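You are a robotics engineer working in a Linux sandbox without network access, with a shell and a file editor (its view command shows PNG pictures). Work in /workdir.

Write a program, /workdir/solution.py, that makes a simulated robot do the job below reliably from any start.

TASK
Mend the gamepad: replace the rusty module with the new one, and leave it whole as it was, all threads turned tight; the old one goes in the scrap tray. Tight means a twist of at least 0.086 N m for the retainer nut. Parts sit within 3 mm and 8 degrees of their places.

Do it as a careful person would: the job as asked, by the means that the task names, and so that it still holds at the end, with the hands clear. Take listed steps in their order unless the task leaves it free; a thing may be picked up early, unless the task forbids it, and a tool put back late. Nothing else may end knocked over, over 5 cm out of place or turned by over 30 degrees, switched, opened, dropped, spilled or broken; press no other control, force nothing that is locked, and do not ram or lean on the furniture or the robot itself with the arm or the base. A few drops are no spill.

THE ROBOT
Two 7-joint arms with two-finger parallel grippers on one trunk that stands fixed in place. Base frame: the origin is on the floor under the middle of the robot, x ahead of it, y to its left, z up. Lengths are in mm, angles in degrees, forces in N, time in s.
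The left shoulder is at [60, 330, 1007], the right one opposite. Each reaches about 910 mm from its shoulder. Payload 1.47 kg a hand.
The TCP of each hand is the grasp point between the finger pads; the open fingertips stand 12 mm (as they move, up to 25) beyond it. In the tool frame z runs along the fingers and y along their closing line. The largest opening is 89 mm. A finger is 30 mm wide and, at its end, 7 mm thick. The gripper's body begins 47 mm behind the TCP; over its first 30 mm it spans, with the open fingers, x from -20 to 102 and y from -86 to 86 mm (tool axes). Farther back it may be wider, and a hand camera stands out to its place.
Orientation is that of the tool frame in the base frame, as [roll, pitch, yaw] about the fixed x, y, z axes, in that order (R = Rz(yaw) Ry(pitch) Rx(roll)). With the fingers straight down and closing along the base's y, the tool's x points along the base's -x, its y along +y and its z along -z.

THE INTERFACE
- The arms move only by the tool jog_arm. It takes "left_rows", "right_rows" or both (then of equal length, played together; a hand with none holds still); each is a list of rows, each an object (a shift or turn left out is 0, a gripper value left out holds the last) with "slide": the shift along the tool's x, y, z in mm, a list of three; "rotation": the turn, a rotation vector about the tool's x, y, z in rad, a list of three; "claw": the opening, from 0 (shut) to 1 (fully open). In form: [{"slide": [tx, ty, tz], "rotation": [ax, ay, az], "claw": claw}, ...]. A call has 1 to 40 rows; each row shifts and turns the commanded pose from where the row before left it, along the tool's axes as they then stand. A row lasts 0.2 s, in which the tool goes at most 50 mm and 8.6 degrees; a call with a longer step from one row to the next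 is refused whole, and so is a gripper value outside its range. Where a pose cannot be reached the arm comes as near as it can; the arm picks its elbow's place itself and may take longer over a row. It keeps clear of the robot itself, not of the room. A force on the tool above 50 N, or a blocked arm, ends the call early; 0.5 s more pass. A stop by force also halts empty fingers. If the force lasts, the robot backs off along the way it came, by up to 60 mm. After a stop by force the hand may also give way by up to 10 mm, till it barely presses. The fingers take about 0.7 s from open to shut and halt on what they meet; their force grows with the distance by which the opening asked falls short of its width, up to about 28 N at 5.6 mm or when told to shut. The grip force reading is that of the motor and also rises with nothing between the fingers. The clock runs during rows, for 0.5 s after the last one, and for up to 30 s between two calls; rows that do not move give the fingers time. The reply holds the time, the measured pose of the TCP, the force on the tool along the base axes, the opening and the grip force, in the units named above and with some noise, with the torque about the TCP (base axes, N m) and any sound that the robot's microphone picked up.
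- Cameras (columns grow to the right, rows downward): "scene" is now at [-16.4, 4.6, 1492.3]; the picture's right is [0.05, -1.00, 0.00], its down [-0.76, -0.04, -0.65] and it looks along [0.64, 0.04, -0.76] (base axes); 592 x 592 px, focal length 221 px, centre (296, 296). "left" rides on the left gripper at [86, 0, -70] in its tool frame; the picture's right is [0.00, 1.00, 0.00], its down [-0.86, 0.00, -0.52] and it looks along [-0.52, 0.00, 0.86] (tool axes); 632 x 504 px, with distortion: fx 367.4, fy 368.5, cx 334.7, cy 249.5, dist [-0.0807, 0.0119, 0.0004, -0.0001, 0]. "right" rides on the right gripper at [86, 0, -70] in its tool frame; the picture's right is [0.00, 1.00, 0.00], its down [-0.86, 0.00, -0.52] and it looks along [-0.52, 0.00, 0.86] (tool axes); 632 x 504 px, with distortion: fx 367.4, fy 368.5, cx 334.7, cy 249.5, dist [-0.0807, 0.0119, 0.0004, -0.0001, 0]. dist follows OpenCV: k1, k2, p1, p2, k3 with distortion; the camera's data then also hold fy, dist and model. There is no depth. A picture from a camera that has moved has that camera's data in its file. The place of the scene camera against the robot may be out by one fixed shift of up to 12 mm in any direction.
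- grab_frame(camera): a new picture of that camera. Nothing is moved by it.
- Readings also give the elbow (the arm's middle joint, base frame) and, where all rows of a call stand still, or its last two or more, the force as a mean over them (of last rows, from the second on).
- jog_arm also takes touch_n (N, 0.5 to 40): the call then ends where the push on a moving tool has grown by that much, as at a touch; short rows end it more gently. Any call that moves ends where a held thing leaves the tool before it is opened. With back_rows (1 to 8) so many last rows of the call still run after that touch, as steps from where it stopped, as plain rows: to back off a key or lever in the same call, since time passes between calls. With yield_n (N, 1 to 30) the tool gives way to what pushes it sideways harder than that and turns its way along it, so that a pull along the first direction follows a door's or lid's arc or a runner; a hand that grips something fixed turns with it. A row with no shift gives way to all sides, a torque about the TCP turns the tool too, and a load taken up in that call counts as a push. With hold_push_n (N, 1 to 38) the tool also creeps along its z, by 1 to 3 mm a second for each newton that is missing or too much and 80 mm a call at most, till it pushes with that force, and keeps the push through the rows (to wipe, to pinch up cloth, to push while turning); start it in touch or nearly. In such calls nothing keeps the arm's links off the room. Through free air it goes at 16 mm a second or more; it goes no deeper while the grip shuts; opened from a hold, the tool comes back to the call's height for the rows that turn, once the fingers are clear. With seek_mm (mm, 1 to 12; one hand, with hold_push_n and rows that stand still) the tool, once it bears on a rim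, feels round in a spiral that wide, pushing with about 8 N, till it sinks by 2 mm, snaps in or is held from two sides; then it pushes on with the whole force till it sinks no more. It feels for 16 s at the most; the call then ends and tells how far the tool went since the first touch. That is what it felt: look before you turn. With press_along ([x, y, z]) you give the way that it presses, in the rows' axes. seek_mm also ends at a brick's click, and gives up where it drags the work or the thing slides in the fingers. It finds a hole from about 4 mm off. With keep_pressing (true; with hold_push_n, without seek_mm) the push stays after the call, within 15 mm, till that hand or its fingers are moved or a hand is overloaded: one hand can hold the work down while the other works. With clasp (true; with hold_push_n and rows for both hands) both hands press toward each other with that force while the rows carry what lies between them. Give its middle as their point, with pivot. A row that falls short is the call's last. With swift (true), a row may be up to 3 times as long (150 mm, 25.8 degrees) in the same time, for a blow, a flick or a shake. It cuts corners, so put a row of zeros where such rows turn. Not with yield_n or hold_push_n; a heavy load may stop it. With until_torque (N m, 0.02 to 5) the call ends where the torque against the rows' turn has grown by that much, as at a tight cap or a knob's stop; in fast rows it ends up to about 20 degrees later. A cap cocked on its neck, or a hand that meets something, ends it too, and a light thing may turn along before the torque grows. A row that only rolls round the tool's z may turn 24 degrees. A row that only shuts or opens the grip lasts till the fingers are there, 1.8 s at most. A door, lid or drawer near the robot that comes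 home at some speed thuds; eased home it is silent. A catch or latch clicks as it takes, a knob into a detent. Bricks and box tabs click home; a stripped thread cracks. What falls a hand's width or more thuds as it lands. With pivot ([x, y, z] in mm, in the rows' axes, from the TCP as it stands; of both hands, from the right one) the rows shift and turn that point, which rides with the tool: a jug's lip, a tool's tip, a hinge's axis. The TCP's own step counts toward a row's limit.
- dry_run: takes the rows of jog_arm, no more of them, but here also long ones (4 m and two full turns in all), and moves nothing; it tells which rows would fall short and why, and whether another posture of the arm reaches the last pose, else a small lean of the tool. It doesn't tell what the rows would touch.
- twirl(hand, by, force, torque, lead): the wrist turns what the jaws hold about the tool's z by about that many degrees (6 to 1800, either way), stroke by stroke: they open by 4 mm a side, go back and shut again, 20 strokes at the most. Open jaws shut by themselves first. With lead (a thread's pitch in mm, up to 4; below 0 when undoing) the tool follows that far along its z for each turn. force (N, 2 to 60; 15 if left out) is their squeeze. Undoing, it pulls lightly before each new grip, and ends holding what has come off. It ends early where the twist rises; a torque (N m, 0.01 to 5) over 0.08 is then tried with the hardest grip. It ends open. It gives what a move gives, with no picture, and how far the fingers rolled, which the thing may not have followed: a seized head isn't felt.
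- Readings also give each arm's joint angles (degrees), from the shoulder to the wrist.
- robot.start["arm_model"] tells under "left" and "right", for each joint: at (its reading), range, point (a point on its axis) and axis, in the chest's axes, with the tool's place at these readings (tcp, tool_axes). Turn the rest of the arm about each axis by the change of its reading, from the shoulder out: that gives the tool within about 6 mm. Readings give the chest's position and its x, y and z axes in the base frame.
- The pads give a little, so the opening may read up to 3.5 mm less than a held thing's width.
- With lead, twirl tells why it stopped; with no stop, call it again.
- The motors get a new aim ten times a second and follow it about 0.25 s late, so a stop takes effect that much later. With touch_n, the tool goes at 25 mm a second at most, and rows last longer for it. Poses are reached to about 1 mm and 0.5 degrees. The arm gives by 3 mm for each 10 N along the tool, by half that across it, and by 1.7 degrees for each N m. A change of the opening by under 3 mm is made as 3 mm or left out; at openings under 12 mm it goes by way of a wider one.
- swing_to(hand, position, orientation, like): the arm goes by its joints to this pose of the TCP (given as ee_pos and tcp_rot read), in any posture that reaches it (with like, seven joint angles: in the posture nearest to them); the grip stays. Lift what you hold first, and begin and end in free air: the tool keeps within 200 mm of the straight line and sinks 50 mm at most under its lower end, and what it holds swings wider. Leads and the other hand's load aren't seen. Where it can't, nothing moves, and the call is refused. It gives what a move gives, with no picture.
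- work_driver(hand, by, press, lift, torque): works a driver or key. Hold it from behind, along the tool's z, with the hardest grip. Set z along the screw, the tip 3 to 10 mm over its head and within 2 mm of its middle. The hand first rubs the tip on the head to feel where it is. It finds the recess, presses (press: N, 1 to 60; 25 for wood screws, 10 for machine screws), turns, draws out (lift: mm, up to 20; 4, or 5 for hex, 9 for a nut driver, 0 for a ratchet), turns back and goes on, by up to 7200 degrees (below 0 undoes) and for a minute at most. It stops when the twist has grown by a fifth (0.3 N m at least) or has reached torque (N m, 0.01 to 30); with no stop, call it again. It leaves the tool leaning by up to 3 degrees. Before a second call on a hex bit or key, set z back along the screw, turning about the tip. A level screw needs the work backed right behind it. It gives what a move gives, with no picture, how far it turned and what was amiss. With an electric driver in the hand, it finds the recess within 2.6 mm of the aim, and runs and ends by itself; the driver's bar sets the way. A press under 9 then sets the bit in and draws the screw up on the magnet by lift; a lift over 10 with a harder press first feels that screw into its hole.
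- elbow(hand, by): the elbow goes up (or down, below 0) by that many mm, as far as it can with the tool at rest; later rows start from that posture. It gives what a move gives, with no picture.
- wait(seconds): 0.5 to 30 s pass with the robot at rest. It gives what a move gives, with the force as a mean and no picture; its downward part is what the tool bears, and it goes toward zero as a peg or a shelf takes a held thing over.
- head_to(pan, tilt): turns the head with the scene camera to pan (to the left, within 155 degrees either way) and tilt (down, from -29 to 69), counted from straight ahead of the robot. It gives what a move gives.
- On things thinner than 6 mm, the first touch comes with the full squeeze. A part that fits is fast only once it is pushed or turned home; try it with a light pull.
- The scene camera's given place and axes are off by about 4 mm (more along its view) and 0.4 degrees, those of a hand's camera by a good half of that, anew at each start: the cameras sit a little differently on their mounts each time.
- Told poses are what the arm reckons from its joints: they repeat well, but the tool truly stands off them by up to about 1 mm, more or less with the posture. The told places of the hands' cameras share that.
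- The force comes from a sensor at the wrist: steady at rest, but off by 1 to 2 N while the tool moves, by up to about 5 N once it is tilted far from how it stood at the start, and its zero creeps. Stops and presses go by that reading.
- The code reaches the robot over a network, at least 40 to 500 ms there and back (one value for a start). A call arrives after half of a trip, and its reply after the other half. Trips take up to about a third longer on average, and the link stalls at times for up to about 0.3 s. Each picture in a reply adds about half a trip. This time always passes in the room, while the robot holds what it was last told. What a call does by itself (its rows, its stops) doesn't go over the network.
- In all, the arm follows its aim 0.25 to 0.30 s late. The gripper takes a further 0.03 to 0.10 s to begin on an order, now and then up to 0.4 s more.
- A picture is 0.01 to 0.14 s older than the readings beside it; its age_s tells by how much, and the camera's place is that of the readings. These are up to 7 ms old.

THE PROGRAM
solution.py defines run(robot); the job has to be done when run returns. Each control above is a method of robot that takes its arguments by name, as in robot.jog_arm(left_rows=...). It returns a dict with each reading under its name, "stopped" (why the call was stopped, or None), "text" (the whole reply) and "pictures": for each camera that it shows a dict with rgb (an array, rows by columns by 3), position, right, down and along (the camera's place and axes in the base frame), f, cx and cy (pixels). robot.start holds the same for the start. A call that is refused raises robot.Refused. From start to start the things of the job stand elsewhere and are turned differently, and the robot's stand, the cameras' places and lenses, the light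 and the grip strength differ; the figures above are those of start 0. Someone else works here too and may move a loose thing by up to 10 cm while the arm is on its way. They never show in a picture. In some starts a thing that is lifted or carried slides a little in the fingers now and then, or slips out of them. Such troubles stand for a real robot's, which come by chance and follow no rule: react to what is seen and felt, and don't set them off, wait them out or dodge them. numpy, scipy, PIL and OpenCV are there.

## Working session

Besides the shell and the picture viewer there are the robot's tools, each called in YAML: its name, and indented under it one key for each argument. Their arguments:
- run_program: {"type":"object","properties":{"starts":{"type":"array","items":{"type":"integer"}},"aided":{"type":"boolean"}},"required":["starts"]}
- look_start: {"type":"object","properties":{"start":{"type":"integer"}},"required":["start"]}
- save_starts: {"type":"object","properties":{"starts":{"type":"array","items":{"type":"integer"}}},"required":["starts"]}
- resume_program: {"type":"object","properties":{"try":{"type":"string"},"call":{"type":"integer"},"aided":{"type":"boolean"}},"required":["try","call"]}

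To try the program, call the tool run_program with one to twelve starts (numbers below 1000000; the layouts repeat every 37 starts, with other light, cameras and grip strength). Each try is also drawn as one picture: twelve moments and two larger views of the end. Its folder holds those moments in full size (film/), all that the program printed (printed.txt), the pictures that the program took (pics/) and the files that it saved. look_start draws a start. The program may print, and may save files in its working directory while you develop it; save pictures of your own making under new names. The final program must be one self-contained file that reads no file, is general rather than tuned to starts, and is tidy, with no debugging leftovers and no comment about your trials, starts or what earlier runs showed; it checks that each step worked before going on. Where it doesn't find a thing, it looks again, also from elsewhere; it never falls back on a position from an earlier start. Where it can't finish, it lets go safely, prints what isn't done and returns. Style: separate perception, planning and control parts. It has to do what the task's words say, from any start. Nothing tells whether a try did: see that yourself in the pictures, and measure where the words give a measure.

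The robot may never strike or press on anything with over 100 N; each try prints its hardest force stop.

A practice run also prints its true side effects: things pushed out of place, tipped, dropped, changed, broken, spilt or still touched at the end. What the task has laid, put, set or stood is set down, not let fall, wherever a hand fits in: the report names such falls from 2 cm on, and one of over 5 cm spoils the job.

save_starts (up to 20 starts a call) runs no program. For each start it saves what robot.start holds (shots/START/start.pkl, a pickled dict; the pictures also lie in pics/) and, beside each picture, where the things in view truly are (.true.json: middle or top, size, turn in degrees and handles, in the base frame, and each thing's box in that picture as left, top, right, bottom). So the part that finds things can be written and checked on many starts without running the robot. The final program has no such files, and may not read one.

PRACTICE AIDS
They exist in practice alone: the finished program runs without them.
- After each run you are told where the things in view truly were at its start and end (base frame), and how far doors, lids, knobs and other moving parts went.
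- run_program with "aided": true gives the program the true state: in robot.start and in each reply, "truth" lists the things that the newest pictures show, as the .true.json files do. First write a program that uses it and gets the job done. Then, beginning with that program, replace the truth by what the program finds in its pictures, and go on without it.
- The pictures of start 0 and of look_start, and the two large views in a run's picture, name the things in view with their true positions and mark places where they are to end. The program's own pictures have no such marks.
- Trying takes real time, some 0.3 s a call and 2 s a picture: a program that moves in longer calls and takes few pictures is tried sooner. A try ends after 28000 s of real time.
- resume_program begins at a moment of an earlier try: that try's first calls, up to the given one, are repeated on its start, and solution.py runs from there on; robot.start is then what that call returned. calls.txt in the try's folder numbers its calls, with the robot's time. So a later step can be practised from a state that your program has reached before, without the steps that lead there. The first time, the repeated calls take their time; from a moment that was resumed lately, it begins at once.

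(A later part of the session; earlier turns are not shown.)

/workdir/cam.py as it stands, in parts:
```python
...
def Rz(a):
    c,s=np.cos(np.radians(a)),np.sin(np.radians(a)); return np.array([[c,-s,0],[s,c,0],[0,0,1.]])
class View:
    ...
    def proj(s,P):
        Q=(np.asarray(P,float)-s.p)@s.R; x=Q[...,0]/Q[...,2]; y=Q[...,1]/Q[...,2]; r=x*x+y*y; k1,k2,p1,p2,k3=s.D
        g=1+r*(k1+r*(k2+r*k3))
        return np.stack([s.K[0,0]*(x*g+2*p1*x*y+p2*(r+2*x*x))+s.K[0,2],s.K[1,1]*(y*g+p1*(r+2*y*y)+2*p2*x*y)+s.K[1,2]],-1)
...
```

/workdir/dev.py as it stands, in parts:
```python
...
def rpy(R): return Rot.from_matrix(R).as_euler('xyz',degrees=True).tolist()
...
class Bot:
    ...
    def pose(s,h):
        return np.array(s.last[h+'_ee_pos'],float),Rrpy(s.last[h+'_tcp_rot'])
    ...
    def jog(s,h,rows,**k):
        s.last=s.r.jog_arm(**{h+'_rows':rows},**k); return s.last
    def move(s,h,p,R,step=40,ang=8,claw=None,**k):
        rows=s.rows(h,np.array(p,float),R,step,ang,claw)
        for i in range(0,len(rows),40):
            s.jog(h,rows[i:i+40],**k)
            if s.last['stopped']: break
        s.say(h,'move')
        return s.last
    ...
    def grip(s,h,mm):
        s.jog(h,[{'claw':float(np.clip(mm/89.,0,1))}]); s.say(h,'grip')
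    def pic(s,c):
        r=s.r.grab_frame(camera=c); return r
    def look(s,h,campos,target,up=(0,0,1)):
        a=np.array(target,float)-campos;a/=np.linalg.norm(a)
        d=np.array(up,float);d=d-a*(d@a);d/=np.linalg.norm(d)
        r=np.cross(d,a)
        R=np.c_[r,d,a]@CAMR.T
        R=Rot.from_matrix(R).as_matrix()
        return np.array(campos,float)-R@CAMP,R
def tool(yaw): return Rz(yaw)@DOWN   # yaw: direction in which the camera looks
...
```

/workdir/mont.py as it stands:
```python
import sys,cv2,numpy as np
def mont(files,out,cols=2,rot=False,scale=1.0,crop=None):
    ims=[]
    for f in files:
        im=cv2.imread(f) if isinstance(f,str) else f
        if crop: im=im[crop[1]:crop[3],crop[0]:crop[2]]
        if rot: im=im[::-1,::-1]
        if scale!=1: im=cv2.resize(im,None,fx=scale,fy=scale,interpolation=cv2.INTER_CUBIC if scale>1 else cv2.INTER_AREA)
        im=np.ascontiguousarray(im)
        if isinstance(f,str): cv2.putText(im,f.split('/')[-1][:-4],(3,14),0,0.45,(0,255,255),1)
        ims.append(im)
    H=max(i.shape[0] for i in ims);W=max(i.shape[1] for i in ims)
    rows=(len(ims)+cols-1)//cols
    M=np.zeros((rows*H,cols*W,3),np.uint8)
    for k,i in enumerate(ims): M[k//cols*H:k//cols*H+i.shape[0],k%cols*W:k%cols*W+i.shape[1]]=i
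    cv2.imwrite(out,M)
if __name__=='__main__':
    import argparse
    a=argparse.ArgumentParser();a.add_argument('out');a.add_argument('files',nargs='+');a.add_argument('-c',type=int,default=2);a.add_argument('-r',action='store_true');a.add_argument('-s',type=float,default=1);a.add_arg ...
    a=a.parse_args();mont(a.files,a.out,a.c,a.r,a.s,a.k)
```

View /workdir/v/a.png

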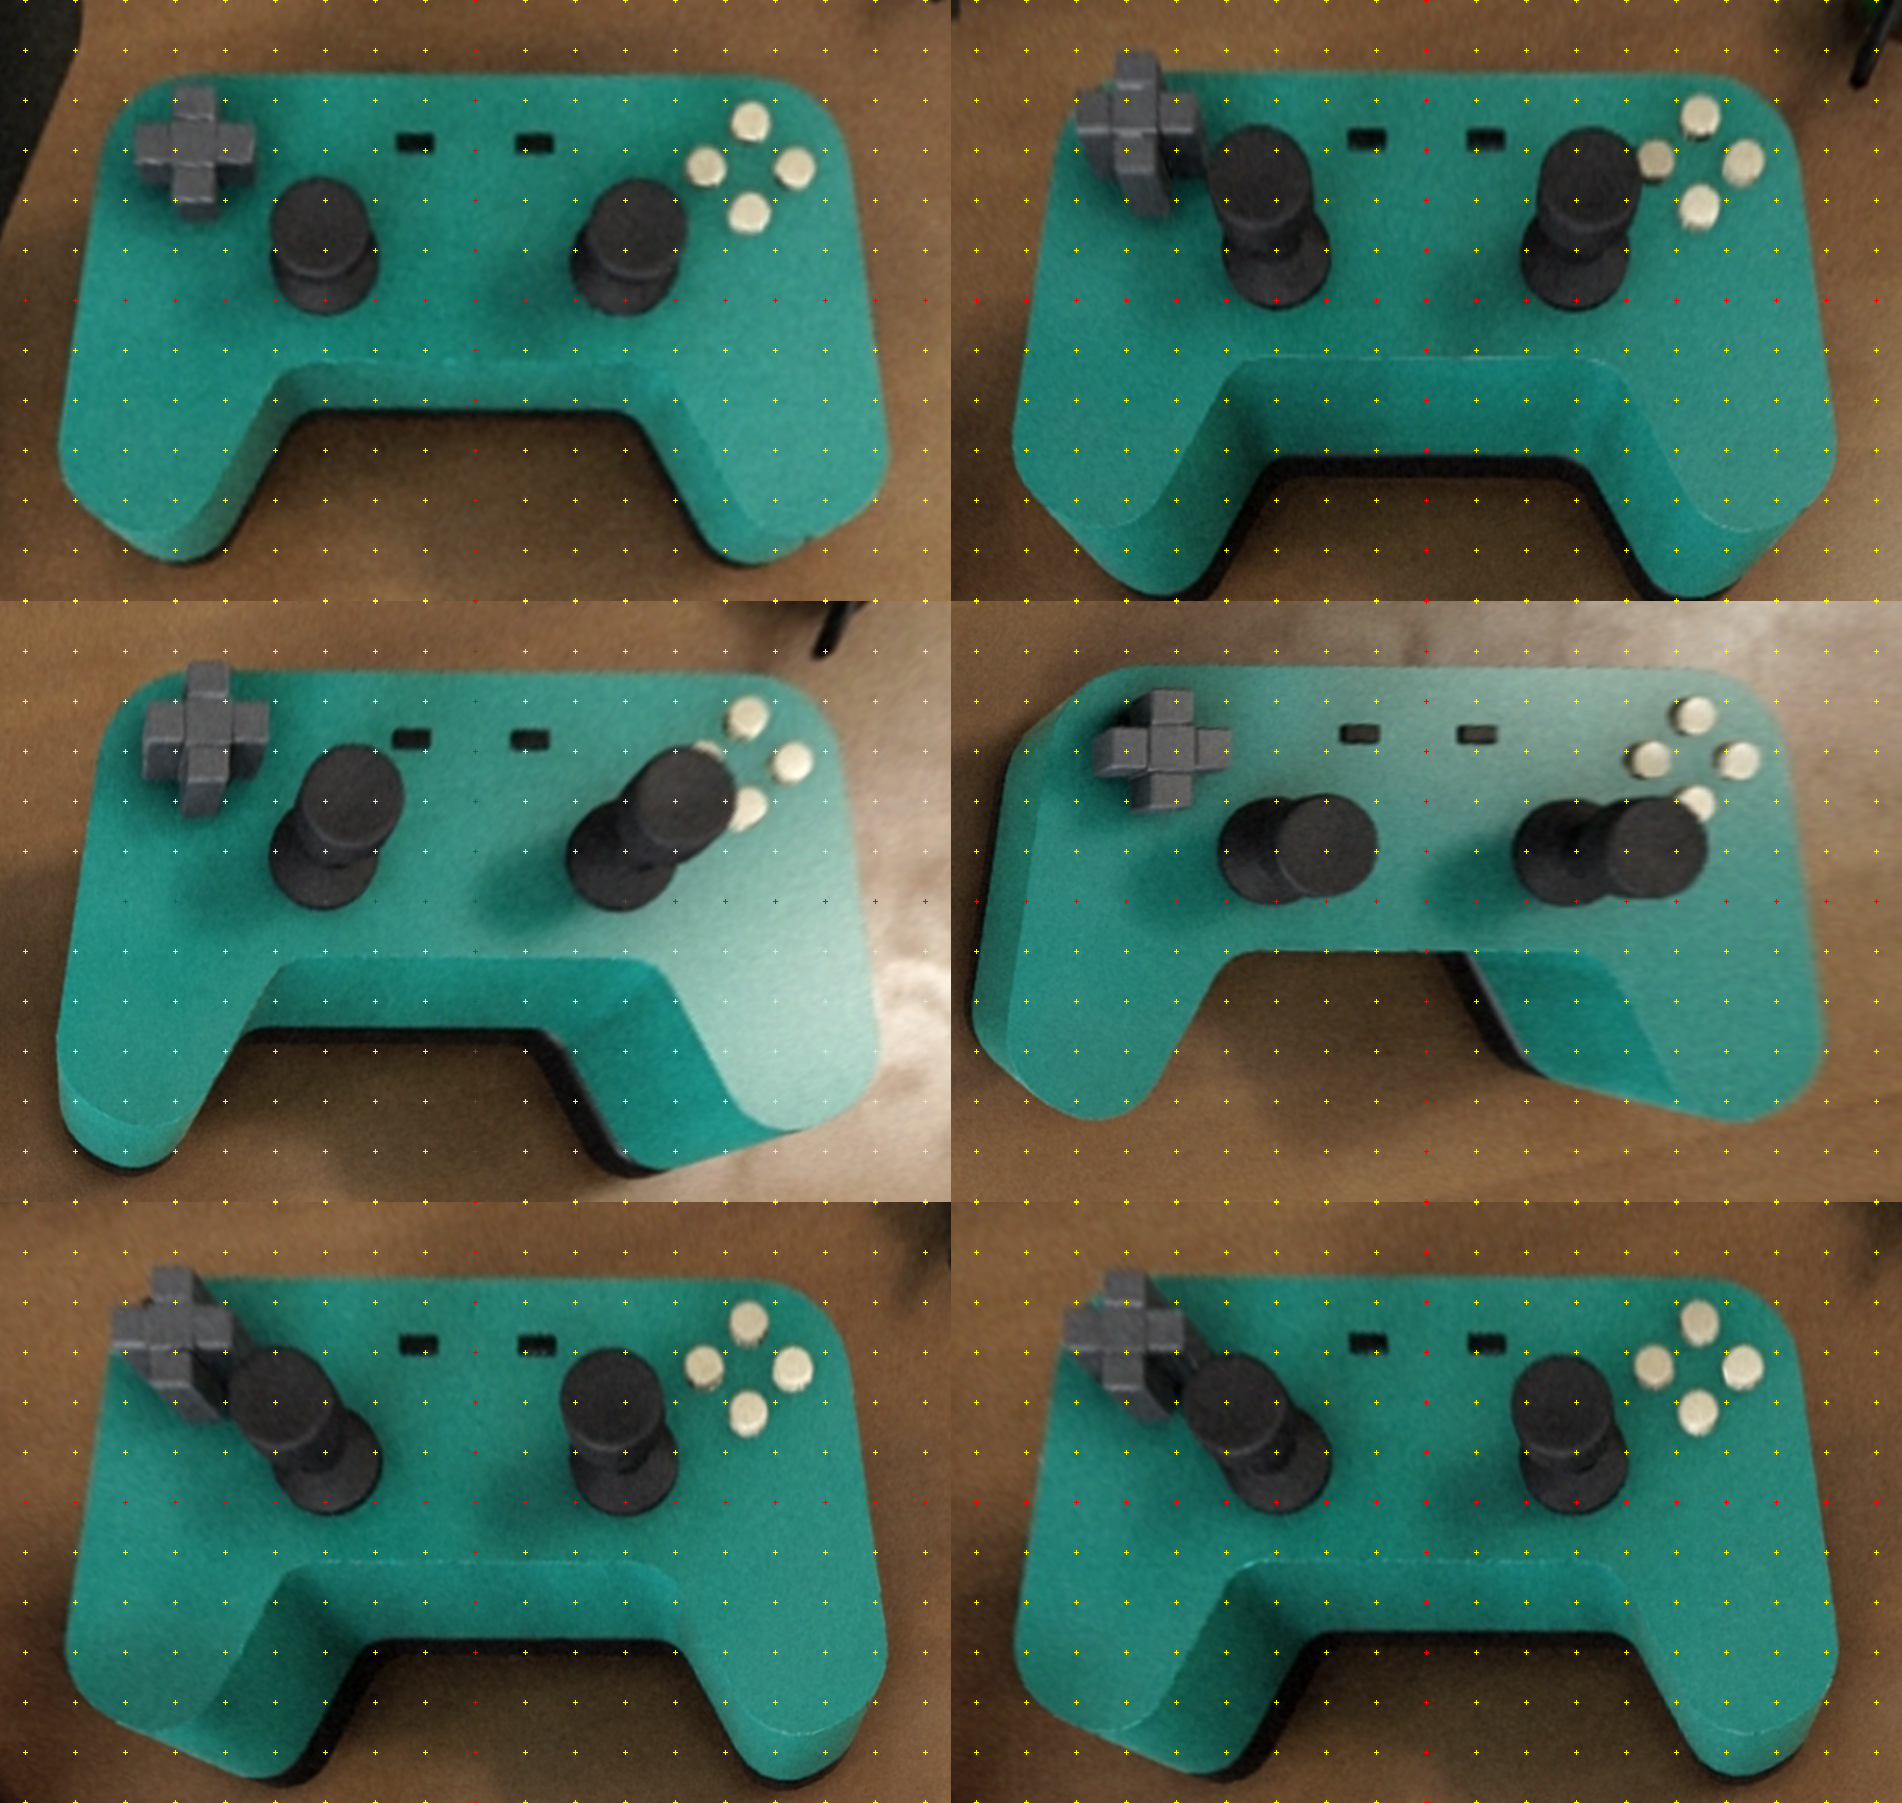

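```bash
cd /workdir && cat > w/sz.py <<'EOF'
import json,glob,pickle,numpy as np,sys
sys.path.insert(0,'/workdir')
from cam import Rz
from collections import Counter
C=Counter()
for s in range(37):
    T={}
    for f in glob.glob(f'shots/{s}/pics/*.true.json'):
        for t in json.load(open(f))['things']:
            if 'centre' in t: T[(t['name'],tuple(t['centre']))]=t
    pad=[t for k,t in T.items() if k[0]=='gamepad body'][0]
    for k,t in T.items():
        if k[0] in('gamepad body','module','top shell','direction cross','thumb cap','scrap tray','leaflet'): C[(k[0],tuple(t['size']),tuple(t['foot_top_z']))]+=1
    d=pickle.load(open(f'shots/{s}/start.pkl','rb'))
    print(s,[(k[0][:5],(Rz(-pad['yaw'])@(np.array(k[1])-pad['centre']))[:2].round().tolist(),t['yaw']-pad['yaw']) for k,t in sorted(T.items()) if k[0] in('direction cross','thumb cap')], d['chest position'],d['right_ee_pos'],d['left_ee_pos'],d['pictures']['right']['f'],d['head pan, tilt'])
for k,v in sorted(C.items()): print(k,v)
print(d.keys()); print(d['arm_model']['right'])
EOF
python3 w/sz.py
```

```text
0 [('direc', [-55.0, 29.0], 0.0), ('thumb', [-30.0, 9.0], 0.0), ('thumb', [31.0, 9.0], 0.0)] [-0.1, -0.0, 1007.0] [432.1, -166.2, 1029.8] [418.8, 197.2, 1078.0] 367.4 [3.1, 49.8]
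1 [('direc', [-56.0, 28.0], 0.0), ('thumb', [-30.0, 9.0], 0.0), ('thumb', [30.0, 10.0], 0.0)] [0.1, -0.2, 1007.0] [401.3, -230.7, 1081.7] [422.7, 187.4, 1083.1] 367.4 [5.6, 50.9]
2 [('direc', [-55.0, 29.0], 0.0), ('thumb', [-31.0, 10.0], 0.0), ('thumb', [30.0, 9.0], 0.0)] [-0.0, -0.0, 1006.8] [371.0, -276.4, 1087.6] [388.0, 50.8, 1087.3] 367.4 [-6.2, 54.3]
3 [('direc', [-55.0, 27.0], 0.0), ('thumb', [-30.0, 9.0], 0.0), ('thumb', [30.0, 9.0], 0.0)] [0.0, -0.3, 1006.9] [437.8, -150.3, 1054.4] [426.6, 179.4, 1033.8] 367.4 [8.4, 54.5]
4 [('direc', [-55.0, 27.0], 0.0), ('thumb', [30.0, 9.0], 0.0), ('thumb', [-30.0, 9.0], 0.0)] [0.0, -0.2, 1007.0] [558.9, -326.1, 997.6] [459.3, 56.3, 994.2] 367.4 [0.7, 43.5]
5 [('direc', [-55.0, 27.0], 0.0), ('thumb', [-30.0, 9.0], 0.0), ('thumb', [30.0, 9.0], 0.0)] [0.0, 0.1, 1007.1] [404.2, -226.3, 1058.3] [453.7, 93.4, 1001.0] 367.4 [-0.4, 53.4]
6 [('direc', [-55.0, 28.0], 0.0), ('thumb', [-30.0, 8.0], 0.0), ('thumb', [30.0, 9.0], 0.0)] [-0.1, -0.1, 1007.1] [490.7, -360.7, 1064.0] [383.3, 79.1, 1057.0] 367.4 [6.6, 38.9]
7 [('direc', [-55.0, 28.0], 0.0), ('thumb', [30.0, 9.0], 0.0), ('thumb', [-30.0, 9.0], 0.0)] [-0.0, 0.1, 1007.0] [388.7, -251.7, 1066.0] [448.5, 112.9, 1052.6] 367.4 [-8.2, 50.5]
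8 [('direc', [-55.0, 27.0], 0.0), ('thumb', [-30.0, 9.0], 0.0), ('thumb', [30.0, 9.0], 0.0)] [0.0, -0.1, 1006.9] [494.5, -307.4, 1035.9] [461.3, 41.0, 999.7] 367.4 [5.4, 43.3]
9 [('direc', [-55.0, 27.0], 0.0), ('thumb', [30.0, 9.0], 0.0), ('thumb', [-30.0, 9.0], 0.0)] [-0.1, -0.1, 1007.0] [425.3, -274.2, 1049.0] [385.8, 65.1, 1066.3] 367.4 [-11.9, 48.1]
10 [('direc', [-55.0, 28.0], 0.0), ('thumb', [-30.0, 9.0], 0.0), ('thumb', [30.0, 9.0], 0.0)] [0.0, 0.0, 1007.1] [434.7, -247.7, 1065.6] [423.3, 187.1, 1029.8] 367.4 [-6.3, 50.5]
11 [('direc', [-56.0, 27.0], 0.0), ('thumb', [-31.0, 9.0], 0.0), ('thumb', [30.0, 9.0], 0.0)] [0.0, -0.0, 1006.9] [423.3, -252.9, 1037.6] [423.1, 187.0, 1017.7] 367.4 [-2.0, 55.3]
12 [('direc', [-55.0, 28.0], 0.0), ('thumb', [-30.0, 8.0], 0.0), ('thumb', [30.0, 9.0], 0.0)] [-0.0, -0.1, 1006.8] [420.7, -193.4, 1068.8] [451.9, 99.1, 1032.0] 367.4 [-0.1, 51.9]
13 [('direc', [-54.0, 28.0], 0.0), ('thumb', [-30.0, 9.0], 0.0), ('thumb', [31.0, 8.0], 0.0)] [-0.1, 0.1, 1007.0] [413.0, -343.7, 1055.7] [448.9, 112.9, 1023.3] 367.4 [-1.7, 51.3]
14 [('direc', [-55.0, 28.0], 0.0), ('thumb', [-30.0, 9.0], 0.0), ('thumb', [30.0, 9.0], 0.0)] [-0.0, -0.1, 1007.1] [402.4, -228.6, 1053.0] [442.8, 135.6, 1025.0] 367.4 [-10.4, 43.6]
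15 [('direc', [-55.0, 28.0], 0.0), ('thumb', [-30.0, 10.0], 0.0), ('thumb', [30.0, 10.0], 0.0)] [-0.1, 0.1, 1007.1] [428.6, -173.9, 1031.5] [473.0, 248.0, 1017.1] 367.4 [-1.6, 60.2]
16 [('direc', [-54.0, 28.0], 0.0), ('thumb', [-30.0, 9.0], 0.0), ('thumb', [30.0, 10.0], 0.0)] [0.1, -0.1, 1007.2] [373.9, -272.9, 1077.0] [384.9, 70.9, 1061.6] 367.4 [-0.3, 51.4]
17 [('direc', [-55.0, 29.0], 0.0), ('thumb', [-30.0, 9.0], 0.0), ('thumb', [30.0, 10.0], 0.0)] [-0.1, -0.0, 1007.1] [488.5, -244.1, 1002.2] [471.6, 250.7, 989.8] 367.4 [7.1, 49.4]
18 [('direc', [-55.0, 28.0], 0.0), ('thumb', [-29.0, 9.0], 0.0), ('thumb', [30.0, 8.0], 0.0)] [-0.1, 0.0, 1006.8] [525.2, -228.3, 1001.5] [437.8, 149.4, 1049.3] 367.4 [-11.8, 53.1]
19 [('direc', [-55.0, 28.0], 0.0), ('thumb', [-29.0, 9.0], 0.0), ('thumb', [30.0, 9.0], 0.0)] [0.0, 0.1, 1007.1] [427.6, -176.7, 1074.1] [465.2, 261.7, 1018.4] 367.4 [6.3, 54.9]
20 [('direc', [-55.0, 28.0], 0.0), ('thumb', [-30.0, 9.0], 0.0), ('thumb', [30.0, 9.0], 0.0)] [-0.0, -0.0, 1007.2] [425.4, -182.8, 1044.0] [445.4, 125.5, 1037.7] 367.4 [-6.7, 51.3]
21 [('direc', [-55.0, 28.0], 0.0), ('thumb', [-30.0, 9.0], 0.0), ('thumb', [30.0, 10.0], 0.0)] [-0.0, 0.1, 1007.0] [441.2, -140.7, 1047.8] [431.1, 168.8, 1045.0] 367.4 [5.5, 51.6]
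22 [('direc', [-56.0, 28.0], 0.0), ('thumb', [-30.0, 9.0], 0.0), ('thumb', [30.0, 10.0], 0.0)] [0.1, 0.1, 1007.1] [399.4, -234.3, 1086.7] [435.0, 155.0, 1000.3] 367.4 [7.5, 47.5]
23 [('direc', [-55.0, 28.0], 0.0), ('thumb', [-30.0, 9.0], 0.0), ('thumb', [30.0, 9.0], 0.0)] [-0.0, 0.1, 1007.1] [359.0, -292.4, 1087.2] [462.3, 18.9, 1084.1] 367.4 [-25.4, 43.5]
24 [('direc', [-55.0, 27.0], 0.0), ('thumb', [30.0, 9.0], 0.0), ('thumb', [-30.0, 9.0], 0.0)] [0.0, 0.1, 1006.9] [380.6, -93.1, 1085.4] [421.4, 190.8, 1071.2] 367.4 [4.1, 48.3]
25 [('direc', [-55.0, 28.0], 0.0), ('thumb', [-30.0, 9.0], 0.0), ('thumb', [31.0, 10.0], 0.0)] [0.0, -0.4, 1006.9] [399.0, -358.3, 1072.8] [489.4, 81.4, 1003.1] 367.4 [-0.4, 54.4]
26 [('direc', [-56.0, 28.0], 0.0), ('thumb', [-30.0, 9.0], 0.0), ('thumb', [29.0, 8.0], 0.0)] [-0.0, 0.1, 1007.0] [421.1, -192.4, 1046.3] [438.0, 247.3, 1021.0] 367.4 [-5.2, 53.5]
27 [('direc', [-54.0, 28.0], 0.0), ('thumb', [-30.0, 8.0], 0.0), ('thumb', [30.0, 9.0], 0.0)] [-0.0, -0.1, 1007.1] [410.3, -214.5, 1077.4] [426.6, 179.9, 1053.1] 367.4 [5.6, 47.2]
28 [('direc', [-55.0, 28.0], 0.0), ('thumb', [-29.0, 9.0], 0.0), ('thumb', [31.0, 9.0], 0.0)] [-0.2, 0.2, 1007.1] [418.4, -197.6, 1042.1] [428.6, 174.3, 999.0] 367.4 [-3.5, 49.9]
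29 [('direc', [-55.0, 28.0], 0.0), ('thumb', [-30.0, 8.0], 0.0), ('thumb', [29.0, 8.0], 0.0)] [-0.1, -0.2, 1007.2] [429.7, -172.3, 1056.9] [372.0, 123.2, 1086.1] 367.4 [-0.1, 41.5]
30 [('direc', [-55.0, 27.0], 0.0), ('thumb', [-29.0, 9.0], 0.0), ('thumb', [31.0, 9.0], 0.0)] [0.2, -0.2, 1007.1] [460.0, -365.2, 999.5] [452.5, 98.9, 1022.9] 367.4 [-7.6, 58.4]
31 [('direc', [-55.0, 28.0], 0.0), ('thumb', [-30.0, 8.0], 0.0), ('thumb', [29.0, 8.0], 0.0)] [0.0, 0.1, 1007.0] [452.6, -404.5, 1018.1] [459.1, 53.7, 994.3] 367.4 [-6.0, 50.5]
32 [('direc', [-56.0, 27.0], 0.0), ('thumb', [-30.0, 8.0], 0.0), ('thumb', [30.0, 9.0], 0.0)] [0.1, -0.1, 1007.0] [435.0, -157.5, 1039.0] [458.7, 208.1, 988.2] 367.4 [-2.5, 44.8]
33 [('direc', [-56.0, 28.0], 0.0), ('thumb', [-30.0, 9.0], 0.0), ('thumb', [29.0, 10.0], 0.0)] [-0.0, -0.1, 1007.1] [427.0, -260.6, 1047.1] [442.5, 133.8, 1030.6] 367.4 [4.0, 46.9]
34 [('direc', [-55.0, 28.0], 0.0), ('thumb', [-30.0, 9.0], 0.0), ('thumb', [30.0, 9.0], 0.0)] [-0.1, 0.2, 1007.0] [403.9, -226.0, 1073.3] [457.5, 73.3, 987.8] 367.4 [-18.3, 47.2]
35 [('direc', [-55.0, 28.0], 0.0), ('thumb', [-30.0, 9.0], 0.0), ('thumb', [30.0, 9.0], 0.0)] [-0.1, 0.1, 1007.0] [385.7, -255.1, 1060.9] [443.2, 133.6, 992.5] 367.4 [-7.6, 48.6]
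36 [('direc', [-55.0, 29.0], 0.0), ('thumb', [-30.0, 9.0], 0.0), ('thumb', [30.0, 9.0], 0.0)] [0.1, -0.0, 1007.0] [428.9, -323.9, 1017.8] [386.8, 61.3, 1061.1] 367.4 [-6.8, 41.0]
('direction cross', (23.0, 23.0, 10.0), (786.0, 796.0)) 37
('gamepad body', (166.0, 94.0, 52.0), (740.0, 792.0)) 37
('leaflet', (420.0, 193.0, 265.0), (740.0, 1005.0)) 34
('module', (20.0, 20.0, 40.0), (740.0, 760.0)) 37
('scrap tray', (110.0, 80.0, 22.0), (740.0, 762.0)) 37
('thumb cap', (22.0, 22.0, 17.0), (786.0, 803.0)) 74
('top shell', (166.0, 94.0, 32.0), (754.0, 786.0)) 37
dict_keys(['stopped', 'text', 't', 'left_ee_pos', 'left_tcp_rot', 'left_wrist_force', 'left_moment', 'left_width', 'left_gripper_force', 'left_joint angles', 'left_elbow', 'right_ee_pos', 'right_tcp_rot', 'right_wrist_force', 'right_moment', 'right_width', 'right_gripper_force', 'right_joint angles', 'right_elbow', 'chest position', 'chest axes', 'head pan, tilt', 'pictures', 'arm_model'])
{'at': [78.83, -49.82, -55.9, 126.63, -39.29, 87.43, -142.81], 'range': [[-175.0, 175.0], [-116.0, 118.0], [-175.0, 175.0], [-3.0, 181.0], [-175.0, 175.0], [-95.0, 178.0], [-175.0, 175.0]], 'point': [[60.0, -330.0, 0.0], [60.0, -330.0, 0.0], [16.6, -549.6, 189.0], [63.0, -539.4, 211.5], [367.4, -370.4, 257.3], [367.4, -370.4, 257.3], [428.2, -324.3, 160.6]], 'axis': [[0.0, 0.0, 1.0], [-0.9811, 0.1937, 0.0], [-0.148, -0.7495, 0.6452], [-0.4465, 0.6328, 0.6327], [0.7965, 0.6032, -0.0412], [-0.6037, 0.7972, -0.0001], [0.003, 0.0021, -1.0]], 'slides': [False, False, False, False, False, False, False], 'tcp': [428.7, -324.0, 10.8], 'tool_axes': [[-1.0, 0.001, -0.003], [0.001, 1.0, 0.0021], [0.003, 0.0021, -1.0]]}
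```

```bash
cd /workdir && cat > solution.py <<'EOF'
import sys,pickle; sys.path.insert(0,'/workdir')
import dev
from dev import *
def run(robot):
    b=Bot(robot); h='right'; log=[]
    S=np.array([450,-200,950.])
    b.move(h,S,tool(0))
    for up in ((0,0,1),(0,0,-1),(1,0,0),(-1,0,0)):
        p,RR=b.look('left',S+[0,330,100],S+[0,0,100],up=up)
        try:
            b.last=robot.swing_to(hand='left',position=p.tolist(),orientation=rpy(RR)); print(b.last['text']); break
        except robot.Refused as e: print('refused',e)
    for yaw in(0,-90,-180):
        b.move(h,S,tool(yaw))
        for w in (0,30,60,89):
            if yaw==-180 and w: continue
            b.grip(h,w); r=b.pic('left'); log.append(dict(tag='photo',w=w,pose=b.pose(h),q=b.last['right_joint angles']))
    b.move('left',b.pose('left')[0]+[0,100,120],b.pose('left')[1]); b.pic('left')
    b.move(h,S+[0,0,0],tool(-90)); b.pic('left')
    pickle.dump(log,open('exp2.pkl','wb'))
    # views of the whole pad
    b.last=robot.swing_to(hand='left',position=robot.start['left_ee_pos'],orientation=robot.start['left_tcp_rot'],like=robot.start['left_joint angles']); print(b.last['text'])
    for yaw in (-58,-148,-238,-328):
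        for z,back in((830,0),(880,-40)):
            b.move(h,np.array([634,-49,z])+Rz(yaw)@[back,0,0]+Rz(yaw)@[25,0,0],tool(yaw),claw=1); b.jog(h,[{}]); b.pic(h)
EOF
```

```text
(no output)
```

run_program:
  starts: [0]
  aided: true

```text
start 0: the program ran to its end; ended at 67 s after 52 calls; force stops 0; side effects: none; picture: runs/019_start0/film.png
truly, at the start (base frame, mm): gamepad body middle [634.0, -49.0, 766.0], turned -58.0 degrees; module middle [783.0, -92.0, 750.0], turned -171.0 degrees; top shell middle [634.0, -49.0, 770.0], turned -58.0 degrees; direction cross middle [629.0, 13.0, 791.0], turned -58.0 degrees; thumb cap middle [626.0, -19.0, 795.0], turned -58.0 degrees; thumb cap middle [658.0, -70.0, 795.0], turned -58.0 degrees; scrap tray top [503.0, 95.0, 744.0], turned -124.0 degrees; scrap tray middle [503.0, 95.0, 751.0], turned -124.0 degrees; leaflet middle [727.0, 197.0, 873.0], turned -45.0 degrees
truly, at the end (base frame, mm): gamepad body middle [634.0, -49.0, 766.0], turned -58.0 degrees; top shell middle [634.0, -49.0, 770.0], turned -58.0 degrees; direction cross middle [629.0, 13.0, 791.0], turned -58.0 degrees; thumb cap middle [626.0, -19.0, 795.0], turned -58.0 degrees; thumb cap middle [658.0, -70.0, 795.0], turned -58.0 degrees; scrap tray top [503.0, 95.0, 744.0], turned -124.0 degrees; scrap tray middle [503.0, 95.0, 751.0], turned -124.0 degrees; leaflet middle [727.0, 197.0, 873.0], turned -45.0 degrees; leaflet middle [1037.0, -108.0, 873.0], turned 135.0 degrees
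9.9, 59.0, 90.0]
left_wrist_force: [-1.2, -0.2, 1.2]
left_moment: [0.12, -0.08, 0.15]
left_width: 88.8
left_gripper_force: 0.0
left_joint angles: [17.1, -12.2, 0.7, 127.1, 66.5, 63.0, 75.8]
left_elbow: [49.9, 332.2, 1303.7]
right_ee_pos: [450.1, -200.6, 949.8]
right_tcp_rot: [180.0, 0.0, -180.0]
right_wrist_force: [0.2, 0.3, 0.3]
right_moment: [-0.05, 0.02, 0.0]
right_width: 88.8
right_gripper_force: 0.0
right_joint angles: [63.8, -13.9, -42.9, 130.5, -10.8, 60.2, -152.9]
right_elbow: [78.1, -375.0, 1301.0]
chest position: [-0.1, -0.0, 1007.0]
chest axes: [[1.0, 0.0, 0.0], [0.0, 1.0, 0.0], [0.0, 0.0, 1.0]]
head pan, tilt: [3.1, 49.8]
grip right t 9.2 p [450.0, -199.6, 949.9] r [180.0, 0.0, -180.0] F [0.2, 0.2, 0.2] M [-0.03, 0.03, 0.01] w 0.0 gf 21.9 stop  []
grip right t 10.5 p [450.0, -199.5, 949.9] r [180.0, 0.0, -180.0] F [-0.1, 0.1, 0.2] M [-0.02, -0.01, 0.01] w 30.0 gf 0.0 stop  []
grip right t 12.1 p [450.0, -199.6, 949.9] r [180.0, 0.0, -180.0] F [-0.2, 0.0, 0.1] M [-0.01, -0.02, 0.01] w 59.9 gf 0.0 stop  []
grip right t 13.4 p [450.0, -199.5, 949.9] r [180.0, 0.0, -180.0] F [-0.1, 0.0, 0.3] M [0.0, -0.01, 0.01] w 88.8 gf 0.0 stop  []
grip right t 18.3 p [449.8, -199.3, 950.1] r [179.9, -0.1, 90.1] F [0.0, 0.1, 0.0] M [-0.03, 0.01, 0.0] w 0.0 gf 22.3 stop  []
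grip right t 19.8 p [449.8, -199.3, 950.1] r [179.9, -0.1, 90.1] F [0.1, 0.2, 0.2] M [-0.04, 0.01, 0.0] w 30.0 gf 0.0 stop  []
grip right t 21.4 p [449.8, -199.3, 950.1] r [179.9, -0.1, 90.1] F [0.0, 0.2, 0.0] M [-0.03, 0.01, 0.0] w 59.9 gf 0.1 stop  []
grip right t 23.0 p [449.8, -199.3, 950.1] r [179.9, -0.1, 90.1] F [0.1, 0.2, 0.3] M [-0.04, 0.01, 0.0] w 88.8 gf 0.1 stop  []
grip right t 28.0 p [450.2, -200.8, 949.7] r [180.0, 0.0, -0.2] F [0.2, -0.1, 0.2] M [0.01, 0.03, 0.0] w 0.0 gf 22.5 stop  []
t: 38.9
left_ee_pos: [419.1, 197.1, 1078.3]
left_tcp_rot: [-179.9, 0.1, -179.9]
left_wrist_force: [0.1, 0.0, -0.1]
left_moment: [-0.01, 0.02, -0.01]
left_width: 88.8
left_gripper_force: 0.2
left_joint angles: [69.8, -25.6, -39.1, 117.0, -15.9, 83.5, -144.5]
left_elbow: [59.8, 425.8, 1288.9]
right_ee_pos: [450.2, -200.5, 949.8]
right_tcp_rot: [-179.9, 0.1, 90.0]
right_wrist_force: [0.0, 0.0, 0.2]
right_moment: [0.0, 0.0, 0.01]
right_width: 0.0
right_gripper_force: 22.9
right_joint angles: [52.0, -11.7, -31.9, 130.4, -7.2, 59.8, -65.7]
right_elbow: [72.0, -359.9, 1302.8]
chest position: [-0.1, -0.0, 1007.0]
chest axes: [[1.0, 0.0, 0.0], [0.0, 1.0, 0.0], [0.0, 0.0, 1.0]]
head pan, tilt: [3.1, 49.8]
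```

```bash
cd /workdir && ls runs/019_start0/pics | grep png | tr '\n' ' '; python3 mont.py v/a.png $(ls runs/019_start0/pics/*_left.png | tail -n +2) -c 4 -s 0.75
```

```text
000_left.png 000_right.png 000_scene.png 006_left.png 008_left.png 011_left.png 013_left.png 017_left.png 019_left.png 021_left.png 023_left.png 027_left.png 029_left.png 032_left.png 037_right.png 041_right.png 045_right.png 048_right.png 052_right.png 055_right.png 059_right.png 062_right.png 
```

View /workdir/v/a.png

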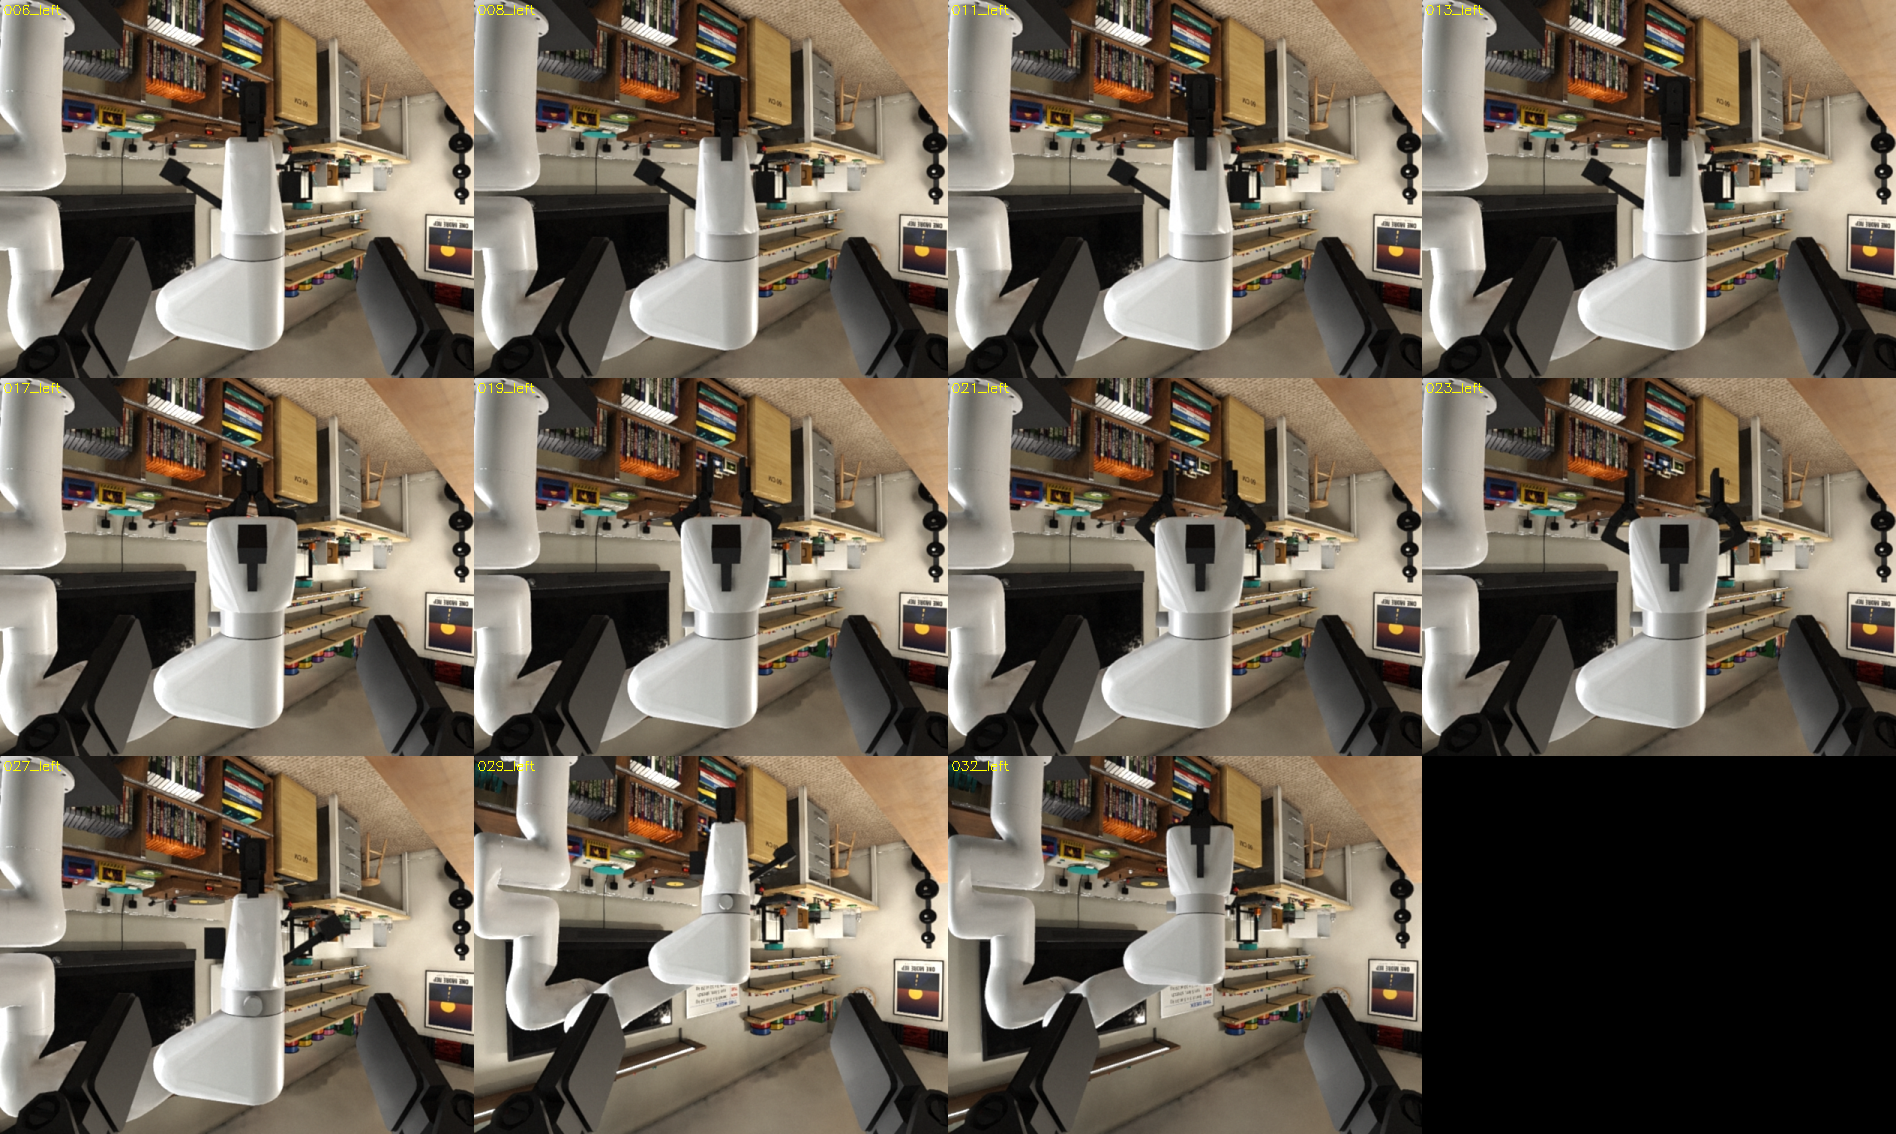

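```bash
cd /workdir && cat > w/o2.py <<'EOF'
import sys,pickle,glob; sys.path.insert(0,'/workdir')
from cam import *; from mont import mont
log=pickle.load(open('runs/019_start0/exp2.pkl','rb'))
fs=sorted(glob.glob('runs/019_start0/pics/*_left.png'))[1:]
ims=[]
for k in (0,8,4,5,6,7):
    v=View(fs[k]); p,R=log[k]['pose']; ax=R[:,0] if k<4 or k==8 else R[:,1]
    res=.35
    U,Z=np.meshgrid(np.arange(-110,110,res),np.arange(-250,35,res))
    P=p+U[...,None]*ax+Z[...,None]*R[:,2]; uv=v.proj(P).astype(np.float32)
    im=cv2.remap(v.rgb,uv[...,0],uv[...,1],cv2.INTER_CUBIC); im=(255*(im/255.)**.5).astype(np.uint8)
    for u in range(-100,101,20):
        for z in range(-240,31,20): cv2.drawMarker(im,(int((u+110)/res),int((z+250)/res)),(255,255,0) if u and z else (255,0,0),0,7,1)
    ims.append(im[:,:,::-1])
mont(ims,'v/a.png',3)
EOF
python3 w/o2.py
```

```text
(no output)
```

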